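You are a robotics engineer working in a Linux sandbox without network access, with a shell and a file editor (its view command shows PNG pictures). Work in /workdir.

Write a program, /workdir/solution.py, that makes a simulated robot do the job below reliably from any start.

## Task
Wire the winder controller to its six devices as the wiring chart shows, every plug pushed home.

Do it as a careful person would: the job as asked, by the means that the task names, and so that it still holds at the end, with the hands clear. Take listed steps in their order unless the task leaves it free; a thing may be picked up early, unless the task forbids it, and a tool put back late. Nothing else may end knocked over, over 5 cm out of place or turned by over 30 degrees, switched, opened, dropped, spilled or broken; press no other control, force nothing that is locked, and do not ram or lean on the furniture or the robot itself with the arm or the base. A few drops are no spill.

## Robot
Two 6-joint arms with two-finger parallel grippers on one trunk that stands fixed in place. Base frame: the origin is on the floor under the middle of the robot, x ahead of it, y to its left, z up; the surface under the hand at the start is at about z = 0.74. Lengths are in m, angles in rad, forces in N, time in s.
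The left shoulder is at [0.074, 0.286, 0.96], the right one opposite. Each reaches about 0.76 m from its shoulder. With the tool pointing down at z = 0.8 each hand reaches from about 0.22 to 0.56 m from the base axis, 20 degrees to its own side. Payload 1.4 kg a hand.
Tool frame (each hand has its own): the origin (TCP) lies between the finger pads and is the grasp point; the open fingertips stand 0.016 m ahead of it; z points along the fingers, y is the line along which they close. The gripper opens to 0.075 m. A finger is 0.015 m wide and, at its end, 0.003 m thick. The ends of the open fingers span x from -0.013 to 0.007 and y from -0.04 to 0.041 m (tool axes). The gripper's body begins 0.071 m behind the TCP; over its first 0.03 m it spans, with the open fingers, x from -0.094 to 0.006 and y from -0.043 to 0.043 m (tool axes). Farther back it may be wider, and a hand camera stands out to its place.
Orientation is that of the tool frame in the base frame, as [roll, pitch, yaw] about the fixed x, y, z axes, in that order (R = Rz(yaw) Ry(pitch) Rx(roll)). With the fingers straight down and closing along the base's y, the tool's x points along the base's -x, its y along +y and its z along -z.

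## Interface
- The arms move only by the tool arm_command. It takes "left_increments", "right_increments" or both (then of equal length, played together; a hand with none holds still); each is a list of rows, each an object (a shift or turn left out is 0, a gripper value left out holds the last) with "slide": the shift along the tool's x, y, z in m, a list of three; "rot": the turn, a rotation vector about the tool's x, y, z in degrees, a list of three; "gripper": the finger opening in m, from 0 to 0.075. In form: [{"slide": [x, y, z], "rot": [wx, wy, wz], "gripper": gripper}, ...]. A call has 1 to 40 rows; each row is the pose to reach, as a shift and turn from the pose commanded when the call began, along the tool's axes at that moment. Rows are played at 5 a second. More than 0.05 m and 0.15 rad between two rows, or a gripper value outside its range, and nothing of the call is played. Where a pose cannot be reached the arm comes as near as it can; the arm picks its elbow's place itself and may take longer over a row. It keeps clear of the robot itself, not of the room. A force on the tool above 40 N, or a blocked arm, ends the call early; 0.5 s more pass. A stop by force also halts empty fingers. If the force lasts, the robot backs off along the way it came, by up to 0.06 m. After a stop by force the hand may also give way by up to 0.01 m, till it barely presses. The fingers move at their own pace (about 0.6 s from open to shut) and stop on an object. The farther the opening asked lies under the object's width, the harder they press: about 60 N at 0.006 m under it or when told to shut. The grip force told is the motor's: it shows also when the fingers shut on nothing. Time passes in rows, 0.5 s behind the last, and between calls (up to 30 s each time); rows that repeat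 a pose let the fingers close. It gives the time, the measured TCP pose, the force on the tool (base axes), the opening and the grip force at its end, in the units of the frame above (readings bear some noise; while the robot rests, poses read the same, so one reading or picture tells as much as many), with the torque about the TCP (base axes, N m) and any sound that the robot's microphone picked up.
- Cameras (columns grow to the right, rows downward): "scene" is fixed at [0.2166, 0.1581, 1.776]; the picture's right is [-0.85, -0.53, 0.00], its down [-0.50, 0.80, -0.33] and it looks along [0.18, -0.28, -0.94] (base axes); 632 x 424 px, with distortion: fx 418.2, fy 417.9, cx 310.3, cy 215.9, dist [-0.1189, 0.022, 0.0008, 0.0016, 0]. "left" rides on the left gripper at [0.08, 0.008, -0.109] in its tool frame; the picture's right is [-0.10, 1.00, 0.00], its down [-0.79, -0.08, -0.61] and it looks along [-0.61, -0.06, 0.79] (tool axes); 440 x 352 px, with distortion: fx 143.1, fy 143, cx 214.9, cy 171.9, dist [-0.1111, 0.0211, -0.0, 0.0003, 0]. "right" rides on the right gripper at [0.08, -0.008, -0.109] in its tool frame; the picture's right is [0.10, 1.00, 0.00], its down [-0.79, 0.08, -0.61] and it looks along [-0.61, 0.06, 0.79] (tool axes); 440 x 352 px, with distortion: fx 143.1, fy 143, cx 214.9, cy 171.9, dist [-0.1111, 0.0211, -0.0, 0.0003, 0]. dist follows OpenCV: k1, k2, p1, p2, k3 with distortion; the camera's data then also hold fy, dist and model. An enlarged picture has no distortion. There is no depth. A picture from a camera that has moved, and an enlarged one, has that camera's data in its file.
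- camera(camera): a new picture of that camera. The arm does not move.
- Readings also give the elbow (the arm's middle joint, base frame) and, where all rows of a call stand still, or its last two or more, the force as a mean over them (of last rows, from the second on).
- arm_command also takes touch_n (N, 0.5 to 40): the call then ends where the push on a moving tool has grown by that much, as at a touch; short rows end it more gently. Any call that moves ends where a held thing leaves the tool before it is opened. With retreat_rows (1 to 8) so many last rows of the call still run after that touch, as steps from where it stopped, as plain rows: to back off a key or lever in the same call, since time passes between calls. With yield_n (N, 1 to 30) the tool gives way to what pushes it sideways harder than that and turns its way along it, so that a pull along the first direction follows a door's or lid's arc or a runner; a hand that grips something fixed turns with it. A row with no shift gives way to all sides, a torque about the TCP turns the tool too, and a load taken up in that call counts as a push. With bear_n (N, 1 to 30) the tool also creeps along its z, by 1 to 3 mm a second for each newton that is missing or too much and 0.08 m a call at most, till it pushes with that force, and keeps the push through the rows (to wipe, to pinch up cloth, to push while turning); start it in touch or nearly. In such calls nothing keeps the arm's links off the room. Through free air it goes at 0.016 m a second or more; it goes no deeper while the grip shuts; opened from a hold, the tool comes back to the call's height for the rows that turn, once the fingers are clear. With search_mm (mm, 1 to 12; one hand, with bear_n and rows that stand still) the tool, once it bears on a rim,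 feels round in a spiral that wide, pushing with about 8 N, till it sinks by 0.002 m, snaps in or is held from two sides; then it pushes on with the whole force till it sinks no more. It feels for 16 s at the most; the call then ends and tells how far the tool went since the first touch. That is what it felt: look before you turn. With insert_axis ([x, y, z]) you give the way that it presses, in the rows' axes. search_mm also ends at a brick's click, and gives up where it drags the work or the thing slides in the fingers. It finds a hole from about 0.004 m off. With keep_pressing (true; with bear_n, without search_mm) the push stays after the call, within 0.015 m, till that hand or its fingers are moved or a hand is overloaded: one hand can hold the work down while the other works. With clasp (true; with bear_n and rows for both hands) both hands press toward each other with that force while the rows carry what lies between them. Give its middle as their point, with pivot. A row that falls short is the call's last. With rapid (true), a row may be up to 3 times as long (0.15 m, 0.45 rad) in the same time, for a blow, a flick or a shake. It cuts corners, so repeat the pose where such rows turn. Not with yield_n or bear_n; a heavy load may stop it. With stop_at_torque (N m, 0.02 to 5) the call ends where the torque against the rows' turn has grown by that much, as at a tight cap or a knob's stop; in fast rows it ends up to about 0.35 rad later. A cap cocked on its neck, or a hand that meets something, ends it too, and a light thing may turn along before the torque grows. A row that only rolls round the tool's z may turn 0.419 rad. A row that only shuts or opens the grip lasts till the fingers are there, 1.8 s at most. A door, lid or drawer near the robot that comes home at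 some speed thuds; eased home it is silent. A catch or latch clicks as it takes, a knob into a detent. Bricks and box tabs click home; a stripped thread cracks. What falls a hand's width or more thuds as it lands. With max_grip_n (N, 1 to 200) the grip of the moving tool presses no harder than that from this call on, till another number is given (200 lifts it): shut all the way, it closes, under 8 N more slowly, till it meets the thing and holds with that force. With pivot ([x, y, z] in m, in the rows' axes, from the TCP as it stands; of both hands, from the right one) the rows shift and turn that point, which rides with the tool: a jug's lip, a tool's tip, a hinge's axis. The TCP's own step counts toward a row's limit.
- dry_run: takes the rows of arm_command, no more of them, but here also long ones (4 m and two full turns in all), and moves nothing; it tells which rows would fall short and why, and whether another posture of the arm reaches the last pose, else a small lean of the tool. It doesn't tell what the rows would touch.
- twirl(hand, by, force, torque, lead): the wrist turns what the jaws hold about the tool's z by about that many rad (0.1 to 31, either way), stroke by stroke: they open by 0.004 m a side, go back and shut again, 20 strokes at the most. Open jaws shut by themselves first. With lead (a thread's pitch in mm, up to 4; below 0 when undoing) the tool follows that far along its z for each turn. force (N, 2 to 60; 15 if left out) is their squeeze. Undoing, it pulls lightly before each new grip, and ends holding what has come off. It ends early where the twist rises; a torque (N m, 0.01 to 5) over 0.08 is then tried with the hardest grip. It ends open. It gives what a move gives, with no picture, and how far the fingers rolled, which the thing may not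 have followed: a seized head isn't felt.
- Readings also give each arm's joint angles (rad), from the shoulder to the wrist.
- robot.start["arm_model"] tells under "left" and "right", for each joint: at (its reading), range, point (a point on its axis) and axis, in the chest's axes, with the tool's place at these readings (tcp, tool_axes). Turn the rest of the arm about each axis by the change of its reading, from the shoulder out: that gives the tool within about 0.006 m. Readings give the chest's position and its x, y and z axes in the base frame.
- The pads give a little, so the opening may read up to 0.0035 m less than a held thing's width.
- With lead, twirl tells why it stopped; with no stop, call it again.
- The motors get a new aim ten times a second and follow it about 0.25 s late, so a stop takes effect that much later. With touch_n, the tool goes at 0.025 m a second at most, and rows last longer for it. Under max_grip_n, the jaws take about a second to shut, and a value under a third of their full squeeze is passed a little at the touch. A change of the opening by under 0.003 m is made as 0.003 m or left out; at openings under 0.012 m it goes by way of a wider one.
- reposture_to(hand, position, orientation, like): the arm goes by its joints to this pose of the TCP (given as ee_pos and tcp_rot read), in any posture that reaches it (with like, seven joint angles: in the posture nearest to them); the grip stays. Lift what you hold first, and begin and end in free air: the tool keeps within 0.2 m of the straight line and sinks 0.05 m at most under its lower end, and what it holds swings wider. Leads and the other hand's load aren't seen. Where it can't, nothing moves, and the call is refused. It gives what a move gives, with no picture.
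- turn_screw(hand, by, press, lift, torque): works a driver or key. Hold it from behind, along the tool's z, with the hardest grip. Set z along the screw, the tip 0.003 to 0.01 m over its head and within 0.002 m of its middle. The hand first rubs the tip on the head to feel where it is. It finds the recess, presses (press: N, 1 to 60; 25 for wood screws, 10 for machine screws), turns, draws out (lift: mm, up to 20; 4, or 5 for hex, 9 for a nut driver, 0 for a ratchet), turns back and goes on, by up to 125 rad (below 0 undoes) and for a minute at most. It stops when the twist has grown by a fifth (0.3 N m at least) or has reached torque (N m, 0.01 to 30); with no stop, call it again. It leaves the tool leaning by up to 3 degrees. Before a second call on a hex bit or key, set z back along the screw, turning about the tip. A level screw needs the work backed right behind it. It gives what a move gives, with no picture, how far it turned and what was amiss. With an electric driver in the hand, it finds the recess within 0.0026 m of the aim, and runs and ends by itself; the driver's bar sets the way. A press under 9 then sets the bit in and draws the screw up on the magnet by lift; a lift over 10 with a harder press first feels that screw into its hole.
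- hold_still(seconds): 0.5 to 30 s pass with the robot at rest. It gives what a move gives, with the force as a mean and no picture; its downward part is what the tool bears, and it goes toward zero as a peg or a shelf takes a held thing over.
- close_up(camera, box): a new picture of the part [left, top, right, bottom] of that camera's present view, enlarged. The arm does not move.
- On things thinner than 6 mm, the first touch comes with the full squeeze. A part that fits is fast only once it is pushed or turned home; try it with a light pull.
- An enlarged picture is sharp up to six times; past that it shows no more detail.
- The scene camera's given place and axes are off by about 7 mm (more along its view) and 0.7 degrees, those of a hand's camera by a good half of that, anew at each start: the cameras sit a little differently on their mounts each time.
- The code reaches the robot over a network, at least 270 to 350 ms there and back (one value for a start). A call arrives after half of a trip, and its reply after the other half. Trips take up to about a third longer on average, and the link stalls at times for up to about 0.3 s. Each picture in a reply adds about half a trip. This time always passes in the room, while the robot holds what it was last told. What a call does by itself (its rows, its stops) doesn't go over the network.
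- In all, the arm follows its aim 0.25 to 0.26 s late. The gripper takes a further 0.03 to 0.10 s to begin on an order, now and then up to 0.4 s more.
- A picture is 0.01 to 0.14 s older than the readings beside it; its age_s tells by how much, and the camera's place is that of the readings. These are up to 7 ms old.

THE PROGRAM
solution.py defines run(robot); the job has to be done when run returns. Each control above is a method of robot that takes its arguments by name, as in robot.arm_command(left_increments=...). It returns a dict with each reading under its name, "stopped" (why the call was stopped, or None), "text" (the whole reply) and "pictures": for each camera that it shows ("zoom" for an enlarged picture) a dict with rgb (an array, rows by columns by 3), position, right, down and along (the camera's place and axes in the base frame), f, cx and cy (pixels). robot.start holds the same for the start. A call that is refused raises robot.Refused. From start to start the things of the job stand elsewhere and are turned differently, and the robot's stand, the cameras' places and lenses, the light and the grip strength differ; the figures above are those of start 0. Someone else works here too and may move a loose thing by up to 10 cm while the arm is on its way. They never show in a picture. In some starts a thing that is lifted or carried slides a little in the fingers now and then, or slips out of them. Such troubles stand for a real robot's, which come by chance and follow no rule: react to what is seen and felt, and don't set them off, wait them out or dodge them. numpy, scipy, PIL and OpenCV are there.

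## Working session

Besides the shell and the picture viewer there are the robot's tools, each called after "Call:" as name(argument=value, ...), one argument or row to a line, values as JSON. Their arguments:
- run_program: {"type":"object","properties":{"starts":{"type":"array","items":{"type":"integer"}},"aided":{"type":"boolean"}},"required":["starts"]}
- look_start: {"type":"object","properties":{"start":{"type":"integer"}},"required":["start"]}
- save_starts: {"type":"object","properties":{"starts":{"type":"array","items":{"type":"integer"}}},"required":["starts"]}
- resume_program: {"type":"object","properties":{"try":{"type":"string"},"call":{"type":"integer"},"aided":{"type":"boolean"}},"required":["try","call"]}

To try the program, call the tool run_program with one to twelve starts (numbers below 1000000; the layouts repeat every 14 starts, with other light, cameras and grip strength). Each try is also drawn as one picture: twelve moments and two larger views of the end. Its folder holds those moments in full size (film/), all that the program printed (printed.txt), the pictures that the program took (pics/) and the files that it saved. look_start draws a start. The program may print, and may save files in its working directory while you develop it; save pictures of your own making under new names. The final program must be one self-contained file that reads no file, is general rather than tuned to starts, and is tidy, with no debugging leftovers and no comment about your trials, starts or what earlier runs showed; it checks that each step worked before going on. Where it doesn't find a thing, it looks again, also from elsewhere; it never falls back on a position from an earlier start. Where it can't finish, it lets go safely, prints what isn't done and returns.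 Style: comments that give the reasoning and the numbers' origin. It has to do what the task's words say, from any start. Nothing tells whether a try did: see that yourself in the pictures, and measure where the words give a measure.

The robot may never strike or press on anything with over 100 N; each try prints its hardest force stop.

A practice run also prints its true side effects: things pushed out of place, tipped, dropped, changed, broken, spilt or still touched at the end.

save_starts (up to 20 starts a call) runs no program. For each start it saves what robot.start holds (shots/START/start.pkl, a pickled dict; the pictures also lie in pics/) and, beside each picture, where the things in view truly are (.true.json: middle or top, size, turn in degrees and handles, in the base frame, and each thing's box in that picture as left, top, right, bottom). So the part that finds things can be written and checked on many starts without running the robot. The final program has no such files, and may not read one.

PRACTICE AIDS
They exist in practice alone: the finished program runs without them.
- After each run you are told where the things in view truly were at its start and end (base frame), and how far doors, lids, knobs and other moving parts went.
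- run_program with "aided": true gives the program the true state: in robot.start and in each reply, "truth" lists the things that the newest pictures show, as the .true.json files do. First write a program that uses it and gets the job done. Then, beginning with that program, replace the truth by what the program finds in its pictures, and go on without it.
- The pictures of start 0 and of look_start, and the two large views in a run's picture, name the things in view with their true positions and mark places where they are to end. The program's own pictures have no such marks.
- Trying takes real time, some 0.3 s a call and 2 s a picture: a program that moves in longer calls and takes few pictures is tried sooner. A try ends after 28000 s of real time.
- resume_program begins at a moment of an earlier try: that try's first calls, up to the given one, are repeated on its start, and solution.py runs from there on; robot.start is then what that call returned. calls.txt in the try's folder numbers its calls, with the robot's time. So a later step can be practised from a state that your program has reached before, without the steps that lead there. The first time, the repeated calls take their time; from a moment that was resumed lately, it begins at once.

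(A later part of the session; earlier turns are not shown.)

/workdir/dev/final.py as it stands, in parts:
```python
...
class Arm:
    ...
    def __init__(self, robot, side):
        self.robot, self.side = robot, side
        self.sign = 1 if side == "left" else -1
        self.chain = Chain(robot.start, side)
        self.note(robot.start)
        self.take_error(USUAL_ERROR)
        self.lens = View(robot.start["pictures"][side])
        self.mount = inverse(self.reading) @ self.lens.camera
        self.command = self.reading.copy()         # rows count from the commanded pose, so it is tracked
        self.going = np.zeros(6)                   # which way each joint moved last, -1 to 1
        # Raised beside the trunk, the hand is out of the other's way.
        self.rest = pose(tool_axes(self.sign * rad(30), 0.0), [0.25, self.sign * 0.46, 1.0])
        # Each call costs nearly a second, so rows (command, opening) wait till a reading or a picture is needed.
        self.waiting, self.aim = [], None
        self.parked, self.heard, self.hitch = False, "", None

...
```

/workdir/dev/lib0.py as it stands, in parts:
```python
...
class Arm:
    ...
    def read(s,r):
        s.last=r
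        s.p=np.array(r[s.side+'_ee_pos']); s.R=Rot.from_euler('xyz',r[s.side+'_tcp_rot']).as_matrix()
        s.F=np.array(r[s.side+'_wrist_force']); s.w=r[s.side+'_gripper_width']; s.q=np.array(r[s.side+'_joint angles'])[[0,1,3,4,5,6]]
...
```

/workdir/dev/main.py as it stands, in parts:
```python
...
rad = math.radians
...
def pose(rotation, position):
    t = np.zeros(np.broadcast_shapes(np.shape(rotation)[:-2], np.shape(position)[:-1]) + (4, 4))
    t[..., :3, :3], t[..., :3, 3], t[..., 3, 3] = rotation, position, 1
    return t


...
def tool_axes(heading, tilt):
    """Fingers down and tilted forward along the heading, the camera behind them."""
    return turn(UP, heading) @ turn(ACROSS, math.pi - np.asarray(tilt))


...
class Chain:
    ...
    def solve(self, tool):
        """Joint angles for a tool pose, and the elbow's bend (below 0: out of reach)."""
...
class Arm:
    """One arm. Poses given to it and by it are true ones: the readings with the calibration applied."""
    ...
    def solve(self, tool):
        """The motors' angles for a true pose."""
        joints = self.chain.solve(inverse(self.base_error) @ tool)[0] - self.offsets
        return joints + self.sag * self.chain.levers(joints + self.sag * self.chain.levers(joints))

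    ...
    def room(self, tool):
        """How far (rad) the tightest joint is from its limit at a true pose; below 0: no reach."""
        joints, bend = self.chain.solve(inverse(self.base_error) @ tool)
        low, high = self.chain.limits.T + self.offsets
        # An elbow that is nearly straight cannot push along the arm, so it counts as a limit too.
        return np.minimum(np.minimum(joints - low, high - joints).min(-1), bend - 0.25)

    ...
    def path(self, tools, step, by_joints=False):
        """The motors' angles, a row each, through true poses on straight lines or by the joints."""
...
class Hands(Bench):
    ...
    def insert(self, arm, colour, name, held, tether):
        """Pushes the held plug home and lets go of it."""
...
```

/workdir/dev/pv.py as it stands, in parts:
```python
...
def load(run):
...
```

```bash
cd /workdir; cat src/80_job.py src/90_run.py
```

```text
# ---- Choosing what to do next ----------------------------------------------------------------
# A plug taken straight into a socket, from the bench or out of the source socket.
# If the lead's other plug is loose too, that touches down on the spot.
Connection = namedtuple("Connection", "cost arm colour name hold grasp spot source", defaults=[None])
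# A lead held at a plug or a stretch of cord and laid down anew, so that one of its plugs lands as given.
Relaying = namedtuple("Relaying", "cost arm colour hold grasp at_plug length landing end")
PLAIN_GRASP = Grasp(35, 0, 0, False)
TURNED_ROUND = pose(turn(UP, math.pi), np.zeros(3))
BOLD_AFTER = 2                                     # setbacks after which the hand may press cords out of its way
RELAYING_COST = 24                                 # a grasp that costs more than this is the worse choice


def cheapest(steps):
    return min((step for step in steps if step.cost < 50), key=lambda step: step.cost, default=None)


def distance_to(points, others):
    """For each point, how far off the nearest of the others is, as seen from above."""
    return cdist(points[:, :2], others[:, :2]).min(1, initial=1.0)


class Planner(Hands):
    """Weighs the ways to go on. A cost of 4 is a tight fit in one respect; from 50 on a way is out of the question."""

    def __init__(self, robot):
        super().__init__(robot)
        self.wiring = {}                           # colour -> the names of its two sockets
        self.pushes = {}                           # (side, socket name) -> the cost of pushing, for each grasp
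        self.misses = []                           # the tool's poses in picks that failed
        self.tried_ends = []                       # where the loose plug of the lead in work was to end up before
        self.caught = set()                        # the sockets of begun leads whose loose plug is held back by other cords
        self.stalls = 0                            # looks at the bench that gave no way to go on
        self.setbacks = Counter()                  # colour -> steps that did not seat a plug

    def empty(self, colour):
        return [name for name in self.wiring[colour] if name not in self.seated]

    def tangled(self, colour):
        return any(name in self.caught and name in self.seated for name in self.wiring[colour])

    def homes(self, colour):
        return [seat(self.socket(name)) for name in self.wiring[colour]]

    def push_costs(self, arm, name):
        if (arm.side, name) not in self.pushes:
            others = [(seat(self.socket(other)), *PLUG_BOX) for names in self.wiring.values() for other in names
                      if other != name]
            fixed = Boxes([BERTH, *furniture(self.cell), *others])
            # Tilted by 35 degrees the hand is clear of the face, and its camera still of the bench.
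            by_tilt = {grasp.tilt: push_cost(arm, self.socket(name), grasp.hold, fixed)[0]
                       + abs(grasp.tilt - PLAIN_GRASP.tilt) / rad(15)
                       for grasp in GRASPS if not (grasp.roll or grasp.swing or grasp.flipped)}
            self.pushes[arm.side, name] = np.array([by_tilt[grasp.tilt] + 100 * grasp.flipped for grasp in GRASPS])
        return self.pushes[arm.side, name]

    def raised(self, but=None):
        points = np.concatenate([self.crossings, *(points for colour, points in self.cords.items() if colour != but)])
        return points[points[:, 2] > RAISED_Z]

    def on_the_brink(self, colour):
        """The points of a wholly loose lead that lie so near the bench's edge that it is easily brushed off."""
        points = self.cords[colour]
        return points[(self.back_and_side(points)[0] > BENCH_DEPTH - 0.05) & (not self.seats(colour))]

    def take_costs(self, arm, colour, plug, grasps):
        loose = Boxes([(other, *PLUG_BOX) for plugs in self.lying.values() for other in plugs
                       if other is not plug and gap(other, plug)[0] < 0.1])
        costs = take_costs(arm, plug, grasps, self.fixed(berth=False), loose, self.raised(),
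                           self.setbacks[colour] >= BOLD_AFTER)
        for miss in self.misses:
            # After a miss, a grasp that has the hand's body 30 mm elsewhere gets its chance first.
            if norm(miss[:3, 3] - plug[:3, 3]) < 0.025:
                bodies = carry(plug @ [grasp.take for grasp in grasps], -0.1 * UP)
                costs += 8 + 12 * (norm(bodies - carry(miss, -0.1 * UP)) < 0.03)
        return costs

    def spots(self):
        """Places to lay a plug: between the rows of devices, and no nearer to the bench's edge than they are."""
        back, side = np.meshgrid(np.arange(0.07, 0.27, 0.015), np.arange(-0.26, 0.27, 0.02))
        return self.before_controller(back.ravel(), side.ravel())

    def landing_costs(self, colour, plugs, name):
        """How badly placed each of these plugs would be, to be taken into the named socket."""
        middles, tools = plugs[:, :3, 3], plugs @ PLAIN_GRASP.take
        pushes = [self.push_costs(arm, name).min() for arm in self.arms]
        costs = np.min([reach_cost(arm, tools, shifted(tools, HOVER)) + push - min(pushes)
                        + shortfall(Boxes([BERTH]).clearance(tools, hand_points(arm, 0.02)), 0.005, 0.03)
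                        for arm, push in zip(self.arms, pushes)], 0)
        # A plug lands within some 30 mm of its aim, and the hand is 43 mm wide to either side of it.
        costs += shortfall(middles[:, 0] - BERTH[2][0], 0.045, 0.13)
        others = [plug[:3, 3] for other in COLOURS if other != colour for plug in self.lying[other]]
        costs += 2 * np.minimum(shortfall(distance_to(middles, np.vstack([self.raised(colour), *others])), 0.02, 0.07), 10)
        costs += np.minimum(shortfall(distance_to(middles - 0.13 * plugs[:, :3, 0], self.raised(colour)), 0.0, 0.03), 4) / 2
        brink = np.concatenate([self.on_the_brink(other) for other in COLOURS if other != colour])
        costs += np.minimum(2 * shortfall(distance_to(middles, brink), 0.03, 0.09), 12)
        cords = np.concatenate([points for other, points in self.cords.items() if other != colour])
        return costs + np.minimum(shortfall(distance_to(middles, cords), 0.0, 0.025), 4) / 3

    def connection(self, colour):
        """The cheapest way to take one of a lead's plugs straight into a socket, if there is one."""
        ways = []
        for arm, plug in itertools.product(self.arms, [] if self.tangled(colour) else self.lying[colour]):
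            takes = self.take_costs(arm, colour, plug, GRASPS)
            for name in self.empty(colour):
                costs = takes + self.push_costs(arm, name)
                if costs.min() < RELAYING_COST + 4 * self.setbacks[colour]:
                    cost, spot = (0, None) if self.seats(colour) else self.best_spot(arm, colour, name)
                    # Changing hands takes time.
                    ways.append(Connection(costs.min() + cost + arm.parked, arm, colour, name, plug,
                                           GRASPS[costs.argmin()], spot))
        return min(ways, key=lambda way: way.cost, default=None)

    def replugging(self, colour):
        """The cheapest way to pull a begun lead out of its socket and start it anew. Its loose plug need not
        be got at for that, and is drawn back out of whatever it has run into."""
        (source,), ways = set(self.wiring[colour]) - set(self.empty(colour)), []
        for arm, name in itertools.product(self.arms, self.wiring[colour]):
            costs = (self.push_costs(arm, source) + self.push_costs(arm, name)) / 2 + [grasp.cost for grasp in GRASPS]
            cost, spot = self.best_spot(arm, colour, name)
            ways.append(Connection(costs.min() + cost, arm, colour, name, seat(self.socket(source)),
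                                   GRASPS[costs.argmin()], spot, source))
        return cheapest(ways)

    def best_spot(self, arm, colour, name):
        """Where a lead's other plug is to touch down while the first goes into the named socket, and the cost of that.

        The best is a spot so far off that the plug is dragged a little; slack leaves more to chance.
        """
        home, (other,) = seat(self.socket(name)), set(self.wiring[colour]) - {name}
        spots = self.spots()
        out = flat(spots - home[:3, 3])
        drag, bend = norm(out) - LEAD_SPAN, np.abs(angle_about(UP, -home[:3, 0], out))
        keep = (drag > -0.25) & (bend < rad(75))
        spots, ways, drag, bend = spots[keep], unit(out[keep]), drag[keep], bend[keep]
        hands, ends = hoisted(arm, home, spots, LEAD_SPAN)[:, :3, 3], dragged(home, spots)
        astray = norm(flat(hands - spots) - HANG_BEHIND * unit(flat(hands - arm.chain.point[0])))
        costs = (self.landing_costs(colour, frame(ends, ways), other)
                 + ((drag - DRAG) / 0.05) ** 2 + (bend / rad(35)) ** 2 + (astray / 0.03) ** 2)
        costs += sum(5 * np.exp(-(norm(ends - before) / 0.04) ** 2) for before in self.tried_ends)
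        return min(costs.min(), 25), spots[costs.argmin()]

    def holds(self, colour):
        """Ways to get hold of a lead: (frame there, whether it is a plug's, length of lead to the plug to be laid).

        A cord's frame points toward that plug, which is the farther one. A begun lead is held at its loose plug only.
        """
        points, begun = self.cords[colour], bool(self.seats(colour))
        holds = [(plug, True, 0.0 if begun else LEAD_SPAN) for plug in self.lying[colour]]
        if len(points) > 20 and not begun:
            ends = [*(plug[:3, 3] for plug in self.lying[colour]), points[norm(points - points.mean(0)).argmax()]]
            along = lengths_along(points, ends[0])
            others = np.concatenate([cord for other, cord in self.cords.items() if other != colour])
            # The fingers keep 25 mm from a plug's cone, and clear of the other cords.
            for length in np.arange(0.07, min(LEAD_SPAN, along.max()) - 0.06, 0.02):
                stretch = straight_stretch(points, points[np.abs(along - length).argmin()])
                if stretch is not None and distance_to(stretch[None, :3, 3], others)[0] > 0.011:
                    local = carry(inverse(stretch), points)
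                    near = norm(local) < 0.02
                    if (local[near, 0] @ (along[near] - along[near].mean()) > 0) != (length < LEAD_SPAN / 2):
                        stretch = stretch @ TURNED_ROUND
                    holds.append((stretch, False, max(length, LEAD_SPAN - length)))
        return holds

    def relaying(self, colour):
        """The cheapest way to lay a lead anew, so that one of its plugs can be taken."""
        seats, fixed, takes = self.seats(colour), self.fixed(), []
        for (hold, at_plug, length), arm in itertools.product(self.holds(colour), self.arms):
            grasps = GRASPS if at_plug else CORD_GRASPS
            costs = self.take_costs(arm, colour, hold, grasps)
            takes.append((costs.min(), arm, hold, grasps[costs.argmin()], at_plug, length))
        spots, ways = self.spots()[::3], level(np.radians(np.arange(0, 360, 30)))
        landings = frame(np.repeat(spots, len(ways), 0), np.tile(ways, (len(spots), 1)))
        placing = np.min([self.landing_costs(colour, landings, name) for name in self.empty(colour)], 0)
        for place in seats:
            # The plug is to lie well away from its lead's own arch, and its cord is not to double back.
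            out = landings[:, :3, 3] - place
            placing += (3 * shortfall(norm(out), 0.0, 0.3) + 4 * (1 - dot(landings[:, :3, 0], unit(out)))
                        + 100 * (norm(out) > LEAD_SPAN - 0.02))
        landings, placing = landings[placing < placing.min() + 12], placing[placing < placing.min() + 12]
        steps = []
        for cost, arm, hold, grasp, at_plug, length in sorted(takes, key=lambda take: take[0])[:8]:
            ends = landings @ back_by(length) @ (TURNED_ROUND if at_plug and length else np.eye(4))
            tools = shifted(ends @ grasp.hold, HOVER)
            costs = (placing + reach_cost(arm, tools, ends @ grasp.hold)
                     + 100 * (distance_to(ends[:, :3, 3], self.spots()) > 0.04))
            fair = costs < 50
            if fair.any():
                costs[fair] += shortfall(fixed.clearance(tools[fair], hand_points(arm, 0.028)), 0.01, 0.03)
                costs[fair] += eased(arm, hoisted(arm, tools[fair], landings[fair, :3, 3], length))[1]
                best = costs.argmin()
                steps.append(Relaying(cost + costs[best], arm, colour, hold, grasp, at_plug, length,
                                      landings[best], ends[best]))
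        return cheapest(steps)

    def second_best(self, colour):
        """What to do with a lead that cannot be plugged in as it lies."""
        step = None if self.tangled(colour) else self.relaying(colour)
        if self.seats(colour) and (step is None or step.cost > RELAYING_COST):
            return self.replugging(colour) or step
        return step

    def outlooks(self, loose):
        """For each wholly loose lead, what all of them will cost to take if that one goes first, and its own part of that.

        Each finished lead stands in the way of the later ones, with its two plugs and its arches.
        """
        unfinished = [colour for colour in COLOURS if self.empty(colour)]
        nothing = Boxes([])
        arches = np.reshape([point for colour in COLOURS for point in self.cords[colour] if point[2] > RAISED_Z], (-1, 3))
        costs, jams = {}, {}                       # colour -> finished lead (or None) -> the cost of each way to take it
        for colour in loose:
            costs[colour] = {other: [RELAYING_COST] for other in (None, *unfinished)}
            for arm, plug in itertools.product(self.arms, self.lying[colour]):
                pushes = np.min([self.push_costs(arm, name) for name in self.wiring[colour]], 0)
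                now = take_costs(arm, plug, GRASPS, self.fixed(berth=False), nothing, arches) + pushes
                good = np.argsort(now)[:30]
                costs[colour][None] += list(now[good])
                for other in set(unfinished) - {colour}:
                    loop, plugs = final_loop(*self.homes(other)), Boxes([(home, *PLUG_BOX) for home in self.homes(other)])
                    later = take_costs(arm, plug, [GRASPS[k] for k in good], plugs, nothing, loop[loop[:, 2] > RAISED_Z])
                    costs[colour][other] += list(later + pushes[good])
            # Where a cord runs under a seated plug, the plug at its end may jam there. Along a wall the cord
            # is out of sight, so it is also taken to run on straight behind each plug.
            lying = np.reshape(self.lying[colour], (-1, 1, 4, 4))
            straight = carry(lying, -np.arange(0, LEAD_SPAN / 2, 0.01)[:, None] * AHEAD).reshape(-1, 3)
            cord = np.concatenate([self.cords[colour], straight])
            cord = cord[distance_to(cord, lying[:, 0, :3, 3]) > 0.04]
            for other in unfinished:
                jams[colour, other] = 6 * (distance_to(np.array(self.homes(other))[:, :3, 3], cord).min() < 0.03)

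        @functools.cache
        def total(first, rest):
            done = [other for other in unfinished if other != first and other not in rest]
            own = np.max([costs[first][other] for other in (None, *done)], 0).min()
            # A lead that has to be laid anew is drawn out the more easily, the fewer lie over it,
            # and one on the brink is the safer, the sooner it is gone from there.
            waiting = 2 * (own >= RELAYING_COST) + 1.5 * (len(self.on_the_brink(first)) > 5)
            cost = own + waiting * (len(loose) - len(rest)) + sum(jams[first, other] for other in done)
            return cost + min((total(other, rest - {other})[0] for other in rest), default=0), own

        return {colour: total(colour, frozenset(loose) - {colour}) for colour in loose}

    def next_step(self):
        """A lead that is begun is finished first, as its loose plug would get buried; setbacks put a lead off."""
        unfinished = [colour for colour in COLOURS if self.empty(colour)]
        outlooks = self.outlooks([colour for colour in unfinished if not self.seats(colour)])
        ranks, steps = {}, {}
        for colour in unfinished:
            steps[colour] = self.connection(colour)
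            ranks[colour] = 5 * self.setbacks[colour] - 15
            if colour in outlooks:
                # What makes a lead dearer than its outlook, as a cord on its plug does, may be gone after another's turn.
                total, own = outlooks[colour]
                now = steps[colour].cost if steps[colour] else RELAYING_COST + 16
                ranks[colour] += 15 + total - min(outlooks.values())[0] + max(0.0, now - own) / 4
            print(f"    {colour} rank {ranks[colour]:.1f} outlook {np.round(outlooks.get(colour, 0), 1)}", (way := steps[colour]) and f"{way.cost:.1f} {way.arm.side} {way.name} {np.round(way.hold[:2, 3], 3)}")  # dbg
        for colour in sorted(unfinished, key=ranks.get):
            if steps[colour] is None:              # a part of the lead that has not been seen may be the better to take
                self.search(colour, self.setbacks[colour] >= BOLD_AFTER)
            if step := steps[colour] or self.connection(colour) or self.second_best(colour):
                return step
        if all(self.setbacks[colour] >= BOLD_AFTER for colour in unfinished) and not self.misses:
            return None
        self.setbacks, self.misses = self.setbacks | Counter(BOLD_AFTER * unfinished), []
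        return self.next_step()


# ---- The job -------------------------------------------------------------------------------
MOST_STEPS = 60                                    # twelve plugs and four looks at them make 16, if all goes well
MOST_STALLS = 6                                    # a bench that gives no way to go on so often won't give one


def spelt(name):
    return f"{name[0]} socket {name[1] + 1}"


class Job(Planner):
    def tether(self, colour):
        """For a begun lead its seat, and how far from there its loose plug can get."""
        return next(((place, LEAD_SPAN - 0.005) for place in self.seats(colour)), None)

    def take(self, arm, colour, hold, grasp, at_plug=True):
        self.misses.append(hold @ grasp.take)      # till the fingers are known to hold it
        held = (self.take_plug if at_plug else self.take_cord)(arm, colour, hold, grasp)
        self.misses.pop()
        return held

    def relay(self, step):
        held = self.take(step.arm, step.colour, step.hold, step.grasp, step.at_plug)
        self.lying[step.colour] = []
        if step.length:
            end = shifted(step.end @ step.grasp.hold, HOVER)
            self.lay(step.arm, step.colour, step.length, carry(step.landing, DRAG * AHEAD), end, held)
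            self.let_go(step.arm, UP)
        else:
            self.put_down(step.arm, held, step.landing, self.tether(step.colour))

    def connect(self, step):
        arm, colour, home = step.arm, step.colour, seat(self.socket(step.name))
        if step.source:
            self.pushes[arm.side, step.source] += [1 + (grasp.tilt == step.grasp.tilt) for grasp in GRASPS]
        self.caught -= set(self.wiring[colour])
        held = self.unplug(arm, step.source, step.grasp) if step.source else self.take(arm, colour, step.hold, step.grasp)
        tether = self.tether(colour)
        roll = rolled(push_cost(arm, self.socket(step.name), inverse(held), self.fixed())[1])
        try:
            if tether:
                # Arches stand up to 45 mm high: next to one, a plug that was lifted by 40 mm would hook it.
                if distance_to(step.hold[None, :3, 3], self.raised(colour))[0] < 0.08:
                    self.move_lead(arm, shifted(arm.end, HOVER), held, 0.02)
                # A long straight run leaves the cord behind its plug, and not across the next sockets.
                for distance in (0.16, 0.12, 0.08):
                    tool = shifted(home @ back_by(distance) @ roll @ inverse(held), 0.035 * UP)
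                    if arm.room(tool) > 0.1 and self.fixed().clearance(tool, hand_points(arm, arm.width)) > 0.02:
                        self.travel(arm, tool, held=held, tether=tether)
                        break
            else:
                self.lying[colour] = []
                self.tried_ends.append(dragged(home, step.spot))
                self.lay(arm, colour, LEAD_SPAN, step.spot,
                         shifted(home @ back_by(LEAD_IN) @ roll @ inverse(held), 0.03 * UP), held)
            self.insert(arm, colour, step.name, held, tether)
        except Trouble as trouble:
            # Next time another tilt of the hand, or the other arm, gets its chance.
            self.pushes[arm.side, step.name] += [2 + 2 * (grasp.tilt == step.grasp.tilt) for grasp in GRASPS]
            arm.play()
            if PLUG_WIDTH[0] < arm.width < 0.02:
                if tether and isinstance(trouble, Caught):     # what holds the hand back is slack where the plug lay
                    self.put_down(arm, held, step.hold @ step.grasp.take @ held, tether)
                else:
                    self.set_aside(arm, colour, step.name, held, tether)
            raise

    def set_aside(self, arm, colour, name, held, tether):
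        """Lays a plug that did not go home on a free spot nearby, to be taken anew."""
        here, spots = arm.end @ held, self.spots()[::2]
        ways = level(heading_of(here[:3, 0]) + np.radians([0, 45, -45]))
        plugs = frame(np.repeat(spots, len(ways), 0), np.tile(ways, (len(spots), 1)))
        tools = plugs @ inverse(held)
        costs = (self.landing_costs(colour, plugs, name) + norm(plugs[:, :3, 3] - here[:3, 3]) / 0.04
                 + reach_cost(arm, tools, shifted(tools, HOVER))
                 + shortfall(self.fixed().clearance(tools, hand_points(arm, 0.028)), 0.005, 0.02))
        if tether:
            costs += 100 * (norm(tools[:, :3, 3] - tether[0]) > tether[1] - 0.02)
        self.put_down(arm, held, plugs[costs.argmin()], tether)

    def step(self):
        """Looks at the bench, and plugs one plug in or lays one lead anew."""
        self.look_round()
        step = self.next_step()
        if step is None:
            self.stalls += 1
            raise Trouble("no lead can be taken as it lies")
        print("   seen", {c: [(np.round(p[:3, 3], 3).tolist(), round(math.degrees(heading_of(p[:3, 0])))) for p in self.lying[c]] for c in COLOURS if len(self.seats(c)) == 1})  # dbg
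        print(type(step).__name__, step.colour, step.arm.side, f"cost {step.cost:.1f}", np.round(np.degrees([step.grasp.tilt, step.grasp.roll, step.grasp.swing])), step.grasp.flipped, *((step.name, np.round(step.hold[:2, 3], 3), round(math.degrees(heading_of(step.hold[:3, 0]))), "spot", step.spot, step.source) if isinstance(step, Connection) else (step.hold[:2, 3], step.at_plug, round(step.length, 3), "landing", step.landing[:2, 3], step.landing[:2, 0])), "t", max(arm.reply["time"] for arm in self.arms))  # dbg
        print(f"{type(step).__name__} of the {step.colour} lead by the {step.arm.side} hand")
        self.setbacks[step.colour] += 1
        try:
            (self.connect if isinstance(step, Connection) else self.relay)(step)
        except Caught:                             # pulled from its other end, the lead may come free
            self.misses.append(step.hold @ step.grasp.take)
            self.caught |= set(self.wiring[step.colour]) & set(self.seated)
            raise
        if isinstance(step, Connection) and not step.source:
            self.setbacks[step.colour] = 0
            if not self.empty(step.colour):
                self.tried_ends = []
            if not any(map(self.empty, COLOURS)):  # any plug may have been tugged at since it went in
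                self.unsure = dict.fromkeys(self.seated, MOST_OUT) | self.unsure

    def inspect(self):
        """Looks at three sockets side by side: a missing plug is struck off, one that stands out is pushed again."""
        hand = min(self.arms, key=lambda arm: arm.parked).end[:3, 3]
        row, k = min(self.unsure, key=lambda name: norm(self.socket(name)[:3, 3] - hand))
        outs = {name: [] for name in self.unsure if name[0] == row and name[1] // 3 == k // 3}
        middle, views = self.socket((row, k // 3 * 3 + 1)), 0
        arm = min(self.arms, key=lambda arm: norm(arm.chain.point[0] - middle[:3, 3]))
        for swing in (0, 25, -25):                 # a doubt is settled from both sides
            view = self.view_of(arm, carry(middle, -0.01 * AHEAD), heading_of(middle[:3, 0]) + rad(swing),
                                rad(35), 0.27, 2.6)
            views += view is not None
            DEBUG(view, "inspect") if view else None  # dbg
            for name in outs if view else []:
                if (out := standing_out(view, row, self.socket(name), self.seated[name])) is not None:
                    outs[name].append(out)
            if all(seen and np.median(seen) < self.unsure[name] - 0.0005 for name, seen in outs.items()):
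                break
        print("inspect", {name: np.round(np.array(seen) * 1000, 1).tolist() for name, seen in outs.items()})  # dbg
        if not views:
            raise Trouble(f"the {row} sockets cannot be looked at")
        for name, seen in outs.items():
            if not seen:
                del self.seated[name]
            elif np.median(seen) > self.unsure[name]:
                print(f"The plug in {spelt(name)} stands out by {1000 * np.median(seen):.1f} mm")
                self.unsure[name] = MOST_OUT
                arm = min(self.arms, key=lambda arm: self.push_costs(arm, name).min())
                grasp = GRASPS[(self.push_costs(arm, name) + [grasp.cost for grasp in GRASPS]).argmin()]
                self.pushes[arm.side, name] += [1 + 2 * (other.tilt == grasp.tilt) for other in GRASPS]
                self.push_again(arm, name, grasp, float(np.median(seen)))
                continue
            del self.unsure[name]

    def prepare(self):
        self.survey()
        self.wiring = self.read_chart()
        for colour, names in self.wiring.items():
            print(f"The {colour} lead goes from", " to ".join(map(spelt, names)))

    def attempt(self, action):
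        """After trouble the move that was begun is finished, and what a hand still holds is let go of.
        A picture that a fit cannot cope with is trouble too: the next look is another picture."""
        try:
            action()
        except (Trouble, self.robot.Refused, ValueError, LookupError, cv2.error) as trouble:
            print("Trouble:", trouble)
            traceback.print_exc(file=sys.stdout) if not isinstance(trouble, Trouble) else None  # dbg
            for arm in self.arms:
                arm.play()
                if arm.width < 0.02:
                    self.let_go(arm, UP)
                    arm.play()

    def not_done(self):
        return [f"the {colour} plug is not known to be home in {spelt(name)}" for colour in self.wiring
                for name in self.wiring[colour] if name not in self.seated or name in self.unsure]

    def work(self):
        for _ in range(3):
            if not self.wiring:
                self.attempt(self.prepare)
        for _ in range(MOST_STEPS):
            CHECKPOINT(self)  # dbg
            if self.not_done() and self.stalls < MOST_STALLS:
                self.attempt(self.inspect if self.unsure else self.step)
        for arm in 2 * self.arms:                  # a hand that is stopped on its way gets a second chance
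            self.attempt(lambda: self.park(arm))
        print("; ".join(self.not_done()) or ("All twelve plugs are home." if self.wiring else "Nothing is wired."))


def run(robot):
    Job(robot).work()
```

```bash
cd /workdir; ls runs | tail -8; d=$(ls -d runs/047* | head -5); echo $d; for r in $(ls -d runs/047*); do ls $r; done | head -30; grep -rn "joint 4" runs/047*/printed.txt runs/047*/*/printed.txt 2>/dev/null | head
```

```text
045_start123
045_start124
045_start131
045_start133
047_start114
047_start12
047_start133
047_start3
runs/047_start114 runs/047_start12 runs/047_start133 runs/047_start3
calls.pkl
calls.txt
film
film.png
pics
printed.txt
solution.py
calls.pkl
calls.txt
film
film.png
pics
printed.txt
solution.py
calls.pkl
calls.txt
film
film.png
pics
printed.txt
solution.py
calls.pkl
calls.txt
film
film.png
pics
printed.txt
solution.py
runs/047_start114/printed.txt:18:main.Trouble: the left hand was stopped on its way: row 16 (row 16: joint 4 at its end (1 is at the shoulder); short by 0.005 m and 0.017 rad)
```

```bash
cd /workdir; cat runs/047_start114/printed.txt; tail -8 runs/047_start114/calls.txt | cut -c1-400; python - <<'E'
import pickle
c=pickle.load(open('runs/047_start114/calls.pkl','rb'))
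print(type(c),len(c))
x=c[-1]
print(type(x))
for e in x:
    if isinstance(e,dict):
        for k,v in e.items():
            if k!='pictures': print(k,str(v)[:1500])
    else: print(e)
E
```

```text
survey: misfit 0.24 {'controller': [0.487, -0.1, -0.005, -0.005], 'right': [0.341, -0.441, -1.578, -0.006], 'left': [0.343, 0.24, 1.568, -0.002]}
Traceback (most recent call last):
  File "solution.py", line 11, in run
    for k,(v,place) in enumerate(J.chart_views()):
                       ~~~~~~~~~^^^^^^^^^^^^^^^^^
  File "/workdir/dev/main.py", line 1503, in chart_views
    self.park(arm)
    ~~~~~~~~~^^^^^
  File "/workdir/dev/main.py", line 1426, in park
    arm.arrive()
    ~~~~~~~~~~^^
  File "/workdir/dev/main.py", line 419, in arrive
    raise Trouble(f"the {self.side} hand was stopped on its way: {self.hitch}")
main.Trouble: the left hand was stopped on its way: row 16 (row 16: joint 4 at its end (1 is at the shoulder); short by 0.005 m and 0.017 rad)
20 37.0 s close_up
21 37.6 s close_up
22 41.4 s arm_command
23 41.8 s close_up
24 42.3 s close_up
25 44.1 s arm_command
26 44.4 s close_up
27 50.8 s arm_command
<class 'tuple'> 4
<class 'int'>Traceback (most recent call last):
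  File "<stdin>", line 6, in <module>
TypeError: 'int' object is not iterable
```

```bash
cd /workdir; python - <<'E'
import pickle
c=pickle.load(open('runs/047_start114/calls.pkl','rb'))
for x in c:
    print(type(x), len(x) if hasattr(x,'__len__') else x)
def show(e,ind=0):
    if isinstance(e,dict):
        for k,v in e.items():
            if k not in('pictures',): print(' '*ind,k,str(v)[:600])
    elif isinstance(e,(list,tuple)):
        for f in e: show(f,ind+1)
    else: print(' '*ind,str(e)[:300])
for x in c:
    if isinstance(x,list): show(x[-1])
E
ls runs/047_start114/pics | tail; cat dev/rec.py
```

```text
<class 'str'> 5
<class 'dict'> 0
<class 'dict'> 24
<class 'int'> 0
025_zoom.json
025_zoom.png
026_zoom.json
026_zoom.png
029_zoom.json
029_zoom.png
030_zoom.json
030_zoom.png
032_zoom.json
032_zoom.png
import pickle,sys,time,zlib
class Rec:
    """Records every call and reply."""
    def __init__(s,robot,name='calls.pkl'):
        s._r=robot; s.start=robot.start; s.Refused=robot.Refused; s.n=0; s._f=open(name,'wb'); pickle.dump(('start',{},robot.start,0),s._f)
    def __getattr__(s,k):
        if k.startswith('__'): raise AttributeError(k)
        def f(**kw):
            t=time.time(); r=getattr(s._r,k)(**kw); s.n+=1
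            pickle.dump((k,kw,r,time.time()-t),s._f); s._f.flush(); return r
        return f
def load(path):
    out=[]; f=open(path,'rb')
    while True:
        try: out.append(pickle.load(f))
        except Exception: return out
def quiet():
    sys.stdout=open('log.txt','w',buffering=1)
class Replay:
    """Gives the recorded replies in their order."""
    class Refused(Exception): pass
    def __init__(s,path,n=0):
        s._c=load(path); s.start=s._c[0][2]; s.n=n
    def __getattr__(s,k):
        if k.startswith('_'): raise AttributeError(k)
        def f(**kw):
            s.n+=1; assert s._c[s.n][0]==k,(s.n,k,s._c[s.n][0]); return s._c[s.n][2]
        return f
```

```bash
cd /workdir; python - <<'E'
import sys; sys.path.insert(0,'dev')
import rec, numpy as np
c=rec.load('runs/047_start114/calls.pkl')
k,kw,r,t=c[-1]
print(k,list(kw), len(list(kw.values())[0]))
for i,row in enumerate(list(kw.values())[0]): print(i+1,np.round(row['slide'],3),np.round(row['rot'],1),row.get('gripper'))
for key,v in r.items():
    if key!='pictures': print(key,str(v)[:400])
print(c[0][2]['arm_model']['left']['range'])
print(c[-3][2]['left_joint angles'])
E
```

```text
arm_command ['left_increments'] 16
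1 [-0.012  0.008  0.001] [-0.5  6.1  3.4] None
2 [-0.025  0.01  -0.003] [ 0.3 11.2  6.2] None
3 [-0.038  0.019 -0.004] [-0.2 16.3  9.7] None
4 [-0.05   0.024 -0.005] [-0.  21.3 13. ] None
5 [-0.059  0.04   0.002] [-0.3 23.3 14.1] None
6 [-0.069  0.057  0.009] [-0.7 25.3 15.2] None
7 [-0.081  0.069  0.014] [-0.3 27.2 15.9] None
8 [-0.092  0.082  0.019] [-0.  29.1 16.7] None
9 [-0.106  0.093  0.023] [ 0.8 30.5 17.3] None
10 [-0.12   0.103  0.027] [ 1.7 31.9 17.9] None
11 [-0.131  0.115  0.034] [ 1.8 34.2 18.9] None
12 [-0.142  0.127  0.041] [ 1.9 36.4 19.8] None
13 [-0.155  0.139  0.047] [ 2.5 38.  20.5] None
14 [-0.168  0.151  0.053] [ 3.1 39.6 21.3] None
15 [-0.194  0.175  0.065] [ 4.4 42.4 22.8] None
16 [-0.221  0.2    0.077] [ 5.5 45.  24.4] None
stopped None
text time: 50.8
left_ee_pos: [0.2383, 0.4381, 1.0062]
left_tcp_rot: [3.128, -0.13, -2.594]
left_wrist_force: [-3.1, -3.6, -2.0]
left_torque: [0.05, -0.03, 0.07]
left_gripper_width: 0.0749
left_gripper_force: 0.1
left_joint angles: [-0.627, 0.106, 0.0, 1.639, 1.525, 1.595, -0.077]
left_elbow: [0.099, 0.3281, 1.222]
left hand out of reach, approached as far as the arm can: row 16 (row 16: joint 4 at its 
time 50.8
left_ee_pos [0.2383, 0.4381, 1.0062]
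left_tcp_rot [3.128, -0.13, -2.594]
left_wrist_force [-3.1, -3.6, -2.0]
left_torque [0.05, -0.03, 0.07]
left_gripper_width 0.0749
left_gripper_force 0.1
left_joint angles [-0.627, 0.106, 0.0, 1.639, 1.525, 1.595, -0.077]
left_elbow [0.099, 0.3281, 1.222]
left hand out of reach, approached as far as the arm can row 16 (row 16: joint 4 at its end (1 is at the shoulder); short by 0.005 m and 0.017 rad)
right_ee_pos [0.2542, -0.4651, 0.9967]
right_tcp_rot [-3.124, -0.012, 2.613]
right_wrist_force [-1.7, 1.1, -1.3]
right_torque [0.0, -0.03, 0.05]
right_gripper_width 0.0749
right_gripper_force 0.0
right_joint angles [-0.668, 0.108, 0.0, 1.646, 1.396, 1.59, -0.14]
right_elbow [0.0979, -0.33, 1.222]
left joints allow a turn about the tool's z of [1.222, -1.396]
chest position [0.0001, -0.0, 0.9599]
chest axes [[1.0, 0.0, 0.0], [0.0, 1.0, 0.0], [0.0, 0.0, 1.0]]
truth [{'name': 'orange lead', 'centre': [0.286, -0.022, 0.743], 'corners': [[0.277, -0.229, 0.748], [0.296, 0.185, 0.748], [0.296, 0.185, 0.748], [0.277, -0.229, 0.748]], 'top_z': 0.748}, {'name': 'orange plug', 'centre': [0.298, 0.212, 0.748], 'size': [0.017, 0.017, 0.056], 'yaw': -3.0, 'tilt': 91, 'foot_top_z': [0.74, 0.757]}, {'name': 'orange plug', 'centre': [0.275, -0.256, 0.748], 'size': [0.017, 
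[[-2.58309, 3.01942], [-1.53589, 2.05949], [0.0, 0.0], [0.03491, 3.05433], [-1.53589, 1.53589], [0.03491, 3.10669], [-2.05949, 2.05949]]
[0.867, 0.072, 0.0, 1.946, 1.292, 2.196, 1.887]
```

```bash
cd /workdir; cat > dev/t90.py <<'E'
import sys; sys.path.insert(0,'dev')
import rec, numpy as np, glob
from main import *
class R: pass
for f in ['runs/047_start114/calls.pkl','runs/047_start3/calls.pkl']:
    c=rec.load(f); r=R(); r.start=c[0][2]
    for side in ('left','right'):
        a=Arm(r,side)
        for tilt,x,y,z in ((0,.25,.46,1.0),(10,.25,.46,1.0),(10,.275,.475,1.0),(15,.25,.46,1.0),(15,.28,.48,1.0),(15,.28,.48,1.01)):
            t=pose(tool_axes(a.sign*rad(30),rad(tilt)),[x,a.sign*y,z])
            print(side,tilt,x,y,z,np.round(a.solve(t),2),round(float(a.room(t)),3))
E
python dev/t90.py; grep -l "joint 4 at its end" runs/04[0-6]*/printed.txt; grep -h "Trouble" runs/04[2-6]*/printed.txt | cut -c1-150 | sort | uniq -c | sort -rn
```

```text
left 0 0.25 0.46 1.0 [-0.66  0.09  1.66  1.4   1.58 -0.14] 0.138
left 10 0.25 0.46 1.0 [-0.68 -0.07  1.8   1.24  1.56 -0.16] 0.294
left 10 0.275 0.475 1.0 [-0.67  0.04  1.69  1.24  1.56 -0.14] 0.298
left 15 0.25 0.46 1.0 [-0.69 -0.15  1.87  1.16  1.54 -0.16] 0.373
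left 15 0.28 0.48 1.0 [-0.68 -0.02  1.75  1.15  1.54 -0.15] 0.387
left 15 0.28 0.48 1.01 [-0.68 -0.01  1.71  1.19  1.54 -0.15] 0.347
right 0 0.25 0.46 1.0 [-0.66  0.09  1.66  1.4   1.58 -0.14] 0.138
right 10 0.25 0.46 1.0 [-0.68 -0.07  1.8   1.24  1.56 -0.15] 0.295
right 10 0.275 0.475 1.0 [-0.66  0.04  1.69  1.24  1.56 -0.14] 0.298
right 15 0.25 0.46 1.0 [-0.69 -0.15  1.87  1.16  1.54 -0.16] 0.374
right 15 0.28 0.48 1.0 [-0.67 -0.02  1.75  1.15  1.54 -0.15] 0.387
right 15 0.28 0.48 1.01 [-0.67 -0.01  1.71  1.19  1.54 -0.15] 0.347
left 0 0.25 0.46 1.0 [-0.66  0.09  1.66  1.4   1.58 -0.14] 0.139
left 10 0.25 0.46 1.0 [-0.68 -0.07  1.8   1.24  1.56 -0.15] 0.295
left 10 0.275 0.475 1.0 [-0.67  0.04  1.69  1.24  1.56 -0.14] 0.299
left 15 0.25 0.46 1.0 [-0.69 -0.15  1.87  1.16  1.54 -0.16] 0.374
left 15 0.28 0.48 1.0 [-0.68 -0.02  1.75  1.15  1.54 -0.15] 0.388
left 15 0.28 0.48 1.01 [-0.67 -0.01  1.71  1.19  1.54 -0.15] 0.348
right 0 0.25 0.46 1.0 [-0.66  0.09  1.66  1.4   1.58 -0.14] 0.139
right 10 0.25 0.46 1.0 [-0.68 -0.07  1.8   1.24  1.56 -0.15] 0.295
right 10 0.275 0.475 1.0 [-0.66  0.04  1.69  1.24  1.56 -0.14] 0.299
right 15 0.25 0.46 1.0 [-0.69 -0.15  1.87  1.16  1.54 -0.16] 0.374
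right 15 0.28 0.48 1.0 [-0.67 -0.01  1.75  1.15  1.54 -0.15] 0.388
right 15 0.28 0.48 1.01 [-0.67 -0.01  1.71  1.19  1.54 -0.15] 0.348
runs/044_start114/printed.txt
      4 Trouble: the fingers were held up
      3 Trouble: the orange plug is no longer where it was seen
      3 Trouble: no clear way for the right hand
      1 Trouble: the yellow plug did not go home
      1 Trouble: the yellow lead slipped out of the fingers
      1 Trouble: the white plug is no longer where it was seen
      1 Trouble: the white plug has shifted in the fingers
      1 Trouble: the white plug did not go home
      1 Trouble: the right hand was stopped on its way: stopped in row 6 (right hand): the force on the tool passed its limit at 46 N (the readings are from a
      1 Trouble: the right hand was stopped on its way: stopped in row 20 (right hand): the force on the tool passed its limit at 40 N (the readings are from 
      1 Trouble: the right hand was stopped on its way: stopped in row 12 (right hand): the arm was blocked; the commanded pose is now the measured one
      1 Trouble: the purple plug did not go home
      1 Trouble: the purple plug cannot be pushed home as it is held
      1 Trouble: the purple lead does not reach its socket
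      1 Trouble: the orange plug cannot be pushed home as it is held
      1 Trouble: the orange lead slipped out of the fingers
      1 Trouble: the left hand was stopped on its way: row 23 (row 23: the arm would meet the robot's body; short by 0.022 m and 0.035 rad)
      1 Trouble: the left hand was stopped on its way: row 16 (row 16: joint 4 at its end (1 is at the shoulder); short by 0.005 m and 0.017 rad)
      1 Trouble: the left hand was stopped on its way: row 14 (row 14: the arm would meet the robot's body; short by 0.009 m and 0.017 rad)
      1 Trouble: the fingers shut on the wrong thing
      1 Trouble: the blue plug cannot be pushed home as it is held
      1 Trouble: no clear way for the left hand
```

```bash
cd /workdir; python - <<'E'
p='src/20_arm.py'; s=open(p).read()
old='''        # Raised beside the trunk, the hand is out of the other's way.
        self.rest = pose(tool_axes(self.sign * rad(30), 0.0), [0.25, self.sign * 0.46, 1.0])
'''
new='''        # Raised beside the trunk, the hand is out of the other's way; tilted, it has the wrist 0.3 rad off its limit.
        self.rest = pose(tool_axes(self.sign * rad(30), rad(10)), [0.275, self.sign * 0.475, 1.0])
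'''
assert old in s; open(p,'w').write(s.replace(old,new))
E
sh dev/build.sh; python -m pyflakes dev/final.py 2>&1 | head; awk 'length>124' dev/final.py | wc -l; grep -n "dbg\|DEBUG\|STATE\|CHECKPOINT" dev/final.py; wc -l dev/final.py; python - <<'E'
import re
s=open('/workdir/dev/final.py').read()
names=set(re.findall(r'^\s*(?:def|class) (\w+)',s,re.M))|set(re.findall(r'\b([A-Z][A-Z_]{2,})\b',s))
for n in sorted(names):
    if len(re.findall(r'\b'+n+r'\b',s))<2: print('unused',n)
E
diff dev/final_B.py dev/final.py | wc -l; cat src/30_rings.py src/35_cell.py
```

```text
python3.13: No module named pyflakes
0
2352 dev/final.py
unused CC_STAT_AREA
unused CHAIN_APPROX_NONE
unused CHAIN_APPROX_SIMPLE
unused INTER_AREA
unused RETR_EXTERNAL
unused RETR_LIST
unused TM_CCORR
110
# ---- Sockets -----------------------------------------------------------------------------
CIRCLE = np.linspace(0, 2 * math.pi, 48, endpoint=False)


def ellipse_points(ellipse, scale):
    """Points round an OpenCV ellipse; scale may be an array, which adds a first axis."""
    middle, (a, b), angle = ellipse
    spokes = np.column_stack([a / 2 * np.cos(CIRCLE), b / 2 * np.sin(CIRCLE)]) @ turn(UP, rad(angle))[:2, :2].T
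    return middle + np.multiply.outer(scale, spokes)


def ellipse_misfit(ellipse, points):
    middle, (a, b), angle = ellipse
    local = (points - middle) @ turn(UP, rad(angle))[:2, :2]
    return np.abs(np.hypot(local[:, 0] * 2 / a, local[:, 1] * 2 / b) - 1)


def ring_kind(grey, ellipse):
    """+1 for a controller's ring, -1 for a device's, else 0.

    The controller's is dark from 0.70 of its radius outward, on a light panel and round a dark hole.
    A device's is light from 0.52 of its radius outward, on a darker face and round a dark middle.
    """
    hole, middle, inner, band, outer, rim, round_about = sample(
        grey, ellipse_points(ellipse, np.array([0.3, 0.43, 0.58, 0.76, 0.85, 1.09, 1.17])))
    if (np.mean(round_about > 1.4 * outer + 5) > 0.9 and np.mean(inner > 1.2 * outer + 5) > 0.85
            and np.median(hole) < 0.8 * np.median(inner)):
        return 1
    if (np.mean(band > 1.1 * rim + 5) > 0.8 and np.mean(band > 1.2 * middle + 5) > 0.9
            and np.median(inner) > 0.75 * np.median(band) and np.median(band) > 60):
        return -1
    return 0


def circle_pose(rays):
    """Middle and the two possible normals of the unit circle on whose cone the rays lie."""
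    mean = unit(rays.mean(0))
    across = unit(np.cross(mean, ACROSS))
    axes = np.array([across, np.cross(mean, across), mean])
    local = rays @ axes.T
    size = local[:, 0].std()
    x, y = local[:, 0] / local[:, 2] / size, local[:, 1] / local[:, 2] / size
    a, b, c, d, e, f = np.linalg.svd(np.column_stack([x * x, x * y, y * y, x, y, np.ones_like(x)]))[2][-1]
    cone = np.array([[a, b / 2, d / 2 * size], [b / 2, c, e / 2 * size], [d / 2 * size, e / 2 * size, f * size ** 2]])
    (low, mid, high), vectors = np.linalg.eigh(cone * np.sign(a))
    if not low < 0 < mid:
        return []
    along, wide = vectors[:, 0] * np.sign(vectors[2, 0]), vectors[:, 2]
    g, h = math.sqrt((high - mid) / (high - low)), math.sqrt((mid - low) / (high - low))
    return [((s * g * low * wide + h * high * along) @ axes / math.sqrt(-high * low), (s * g * wide + h * along) @ axes)
            for s in (1, -1)]


def find_rings(view):
    """Whole socket rings in a picture: (row, middle, inward normal), the last two in the camera's axes."""
    # The blue channel parts the white rings from the yellow device too.
    grey = cv2.GaussianBlur(view.rgb @ np.float32([0.2, 0.2, 0.6]), (0, 0), 0.7)
    found = []
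    for threshold in range(25, 215, 12):
        for contour in cv2.findContours((grey > threshold).astype(np.uint8), cv2.RETR_LIST, cv2.CHAIN_APPROX_NONE)[0]:
            if 28 < len(contour) < 1000:
                ellipse = cv2.fitEllipse(contour)
                short, long = sorted(ellipse[1])
                if short > max(9, 0.35 * long) and \
                        ellipse_misfit(ellipse, contour[:, 0]).max() * short / 2 < 1 + 0.02 * short:
                    found.append((ring_kind(grey, ellipse), ellipse))
    rings, taken = [], []
    for kind, ellipse in found:
        if not kind or any(kind == other and math.dist(ellipse[0], place) < min(ellipse[1]) / 2 for other, place in taken):
            continue
        taken.append((kind, ellipse[0]))
        for _ in range(2):
            spokes = ellipse_points(ellipse, np.linspace(0.84, 1.16, 33))
            slope = kind * np.gradient(sample(grey, spokes), axis=0)
            weight = np.maximum(slope - 0.5 * slope.max(0), 0)[..., None] + 1e-9
            edge = (spokes * weight).sum(0) / weight.sum(0)
            keep = np.ones(len(edge), bool)
            for _ in range(3):
                ellipse = cv2.fitEllipse(edge[keep].astype(np.float32))
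                misfit = ellipse_misfit(ellipse, edge)
                keep = misfit < max(3 * np.median(misfit), 0.005)
        poses = circle_pose(view.rays(edge[keep]))
        if not poses or not view.inside(edge, 2).all():
            continue
        # Sockets are level, which settles the normal; where it points tells the row.
        middle, normal = min(poses, key=lambda item: abs(view.camera[2, :3] @ item[1]))
        inward = view.camera[:3, :3] @ normal
        row = "controller" if inward[0] > 0.8 else "left" if inward[1] > 0.8 else "right" if inward[1] < -0.8 else None
        # The inside of either kind of ring may look like the other kind. Before the fit, a hand may be off by 9 degrees.
        if row and (kind > 0) == (row == "controller") and abs(inward[2]) < 0.25:
            middle = middle * RING_RADIUS[row]
            if abs(carry(view.camera, middle)[2] - SOCKET_Z) < 0.01 + rad(9) * norm(middle):
                rings.append((row, middle, normal))
    return rings


def find_apexes(views):
    """Lines of sight to the two fingertips, from pictures of them before different backgrounds."""
    view = views[0]
    light = np.max([cv2.GaussianBlur(other.rgb.max(2), (0, 0), 0.8) for other in views], 0)
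    apexes = carry(view.tool, finger_apexes(view.width))
    millimetre = 0.001 / view.pixel_size(apexes[0])
    # The fingers are the dark things that come in from the picture's lower edge.
    finger, background = np.percentile(light, [5, 60])
    dark = cv2.morphologyEx((light < finger + 0.25 * (background - finger)).astype(np.uint8), cv2.MORPH_OPEN,
                            np.ones((3, 3)))
    labels = cv2.connectedComponents(dark)[1]
    rows, columns = np.nonzero(np.isin(labels, labels[-1]) & (dark > 0))
    pixels = []
    for column, row in view.project(apexes):
        near = np.hypot(columns - column, rows - row) < 15 * millimetre
        if not near.any():
            return None
        end = near & (rows < rows[near].min() + 1.5 * millimetre)
        pixels.append([columns[end].mean(), rows[near].min() - 0.5])
    return view.rays(pixels)


class Cell:
    """The twelve sockets, fitted together with both arms' errors to all rings seen.

    A row of sockets is a straight level line, given by its middle's x and y and its inward heading, and by
    how much blur changes its rings' size.
    """

    def __init__(self, arms):
        self.arms = arms
        self.rows, self.views, self.apexes = {}, [], {}
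        self.chart = None                          # its frame, once it has been read

    def row_frame(self, row):
        x, y, heading, _ = self.rows[row]
        return pose(turn(UP, heading), [x, y, SOCKET_Z])

    def sockets(self, row):
        """Socket frames (x inward) from left to right, as one faces them."""
        places = ((ROW_COUNT[row] - 1) / 2 - np.arange(ROW_COUNT[row])) * ROW_PITCH[row]
        return self.row_frame(row) @ pose(np.eye(3), np.outer(places, ACROSS))

    def add(self, view):
        """Takes in the rings of a view; tells the rows that it shows whole."""
        view.rings, whole = find_rings(view), []
        for row, count in ROW_COUNT.items():
            rings = [ring for ring in view.rings if ring[0] == row]
            if len(rings) == count:
                whole.append(row)
                middle, normal = np.mean([ring[1:] for ring in rings], 0)
                self.rows.setdefault(row, [*carry(view.camera, middle)[:2], heading_of(view.camera[:3, :3] @ normal), 0])
        self.views.append(view)
        return whole

    def sightings(self, arm, partial):
        """(view, row, socket, middle, normal) for each ring whose socket is certain."""
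        found = []
        for view in (view for view in self.views if view.arm is arm):
            for row in self.rows:
                sockets = self.sockets(row)
                rings = sorted((ring for ring in view.rings if ring[0] == row),
                               key=lambda ring: -carry(view.camera, ring[1]) @ sockets[0, :3, 1])
                for k, (_, middle, normal) in enumerate(rings):
                    distances = norm(sockets[:, :3, 3] - carry(view.camera, middle))
                    if len(rings) == len(sockets):
                        found.append((view, row, k, middle, normal))
                    elif partial and distances.min() < 0.02:
                        found.append((view, row, distances.argmin(), middle, normal))
        return found

    def misfits(self, numbers, seen):
        """Takes the numbers on. The unit is a usual misfit: 0.5 mm across the line of sight, 2 mm along it, 2 degrees."""
        *errors, rows = np.split(numbers, len(USUAL_ERROR) * np.arange(1, len(self.arms) + 1))
        self.rows = dict(zip(self.rows, rows.reshape(-1, 4)))
        for arm, error in zip(self.arms, errors):
            arm.take_error(error)
        frames = {row: self.sockets(row) for row in self.rows}
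        parts = [(error - USUAL_ERROR) / ERROR_SPREAD for error in errors]
        parts.append(np.array([row[3] for row in self.rows.values()]) / 0.01)
        for arm, (*state, rows, sockets, middles, normals) in seen.items():
            cameras = arm.corrected(*state) @ arm.mount_error
            local = inverse(cameras) @ [frames[row][k] for row, k in zip(rows, sockets)]
            miss, sight = local[:, :3, 3] - middles * [[1 + self.rows[row][3]] for row in rows], unit(middles)
            parts += [(miss - 0.75 * sight * dot(sight, miss)[:, None]) / 0.0005,
                      np.cross(local[:, :3, 0], normals) / rad(2)]
        for arm, (apexes, rays) in self.apexes.items():
            parts.append((unit(carry(inverse(arm.camera_in_tool), apexes)) - rays) / 0.001)
        return np.concatenate([part.ravel() for part in parts])

    def fit(self):
        """Whole rows first, as they need no calibration to be told apart; then all rings. Gives the median misfit."""
        for partial in (False, True):
            seen = {arm: [np.array(column) for column in zip(*((*view.state, *rest) for view, *rest in found))]
                    for arm in self.arms if (found := self.sightings(arm, partial))}
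            numbers = fit_numbers(lambda numbers: self.misfits(numbers, seen),
                                  np.concatenate([*(arm.error for arm in self.arms), *self.rows.values()]), 5)
            misfits = self.misfits(numbers, seen)
            for view in self.views:
                view.arm.place(view)
        return np.median(np.abs(misfits))
```

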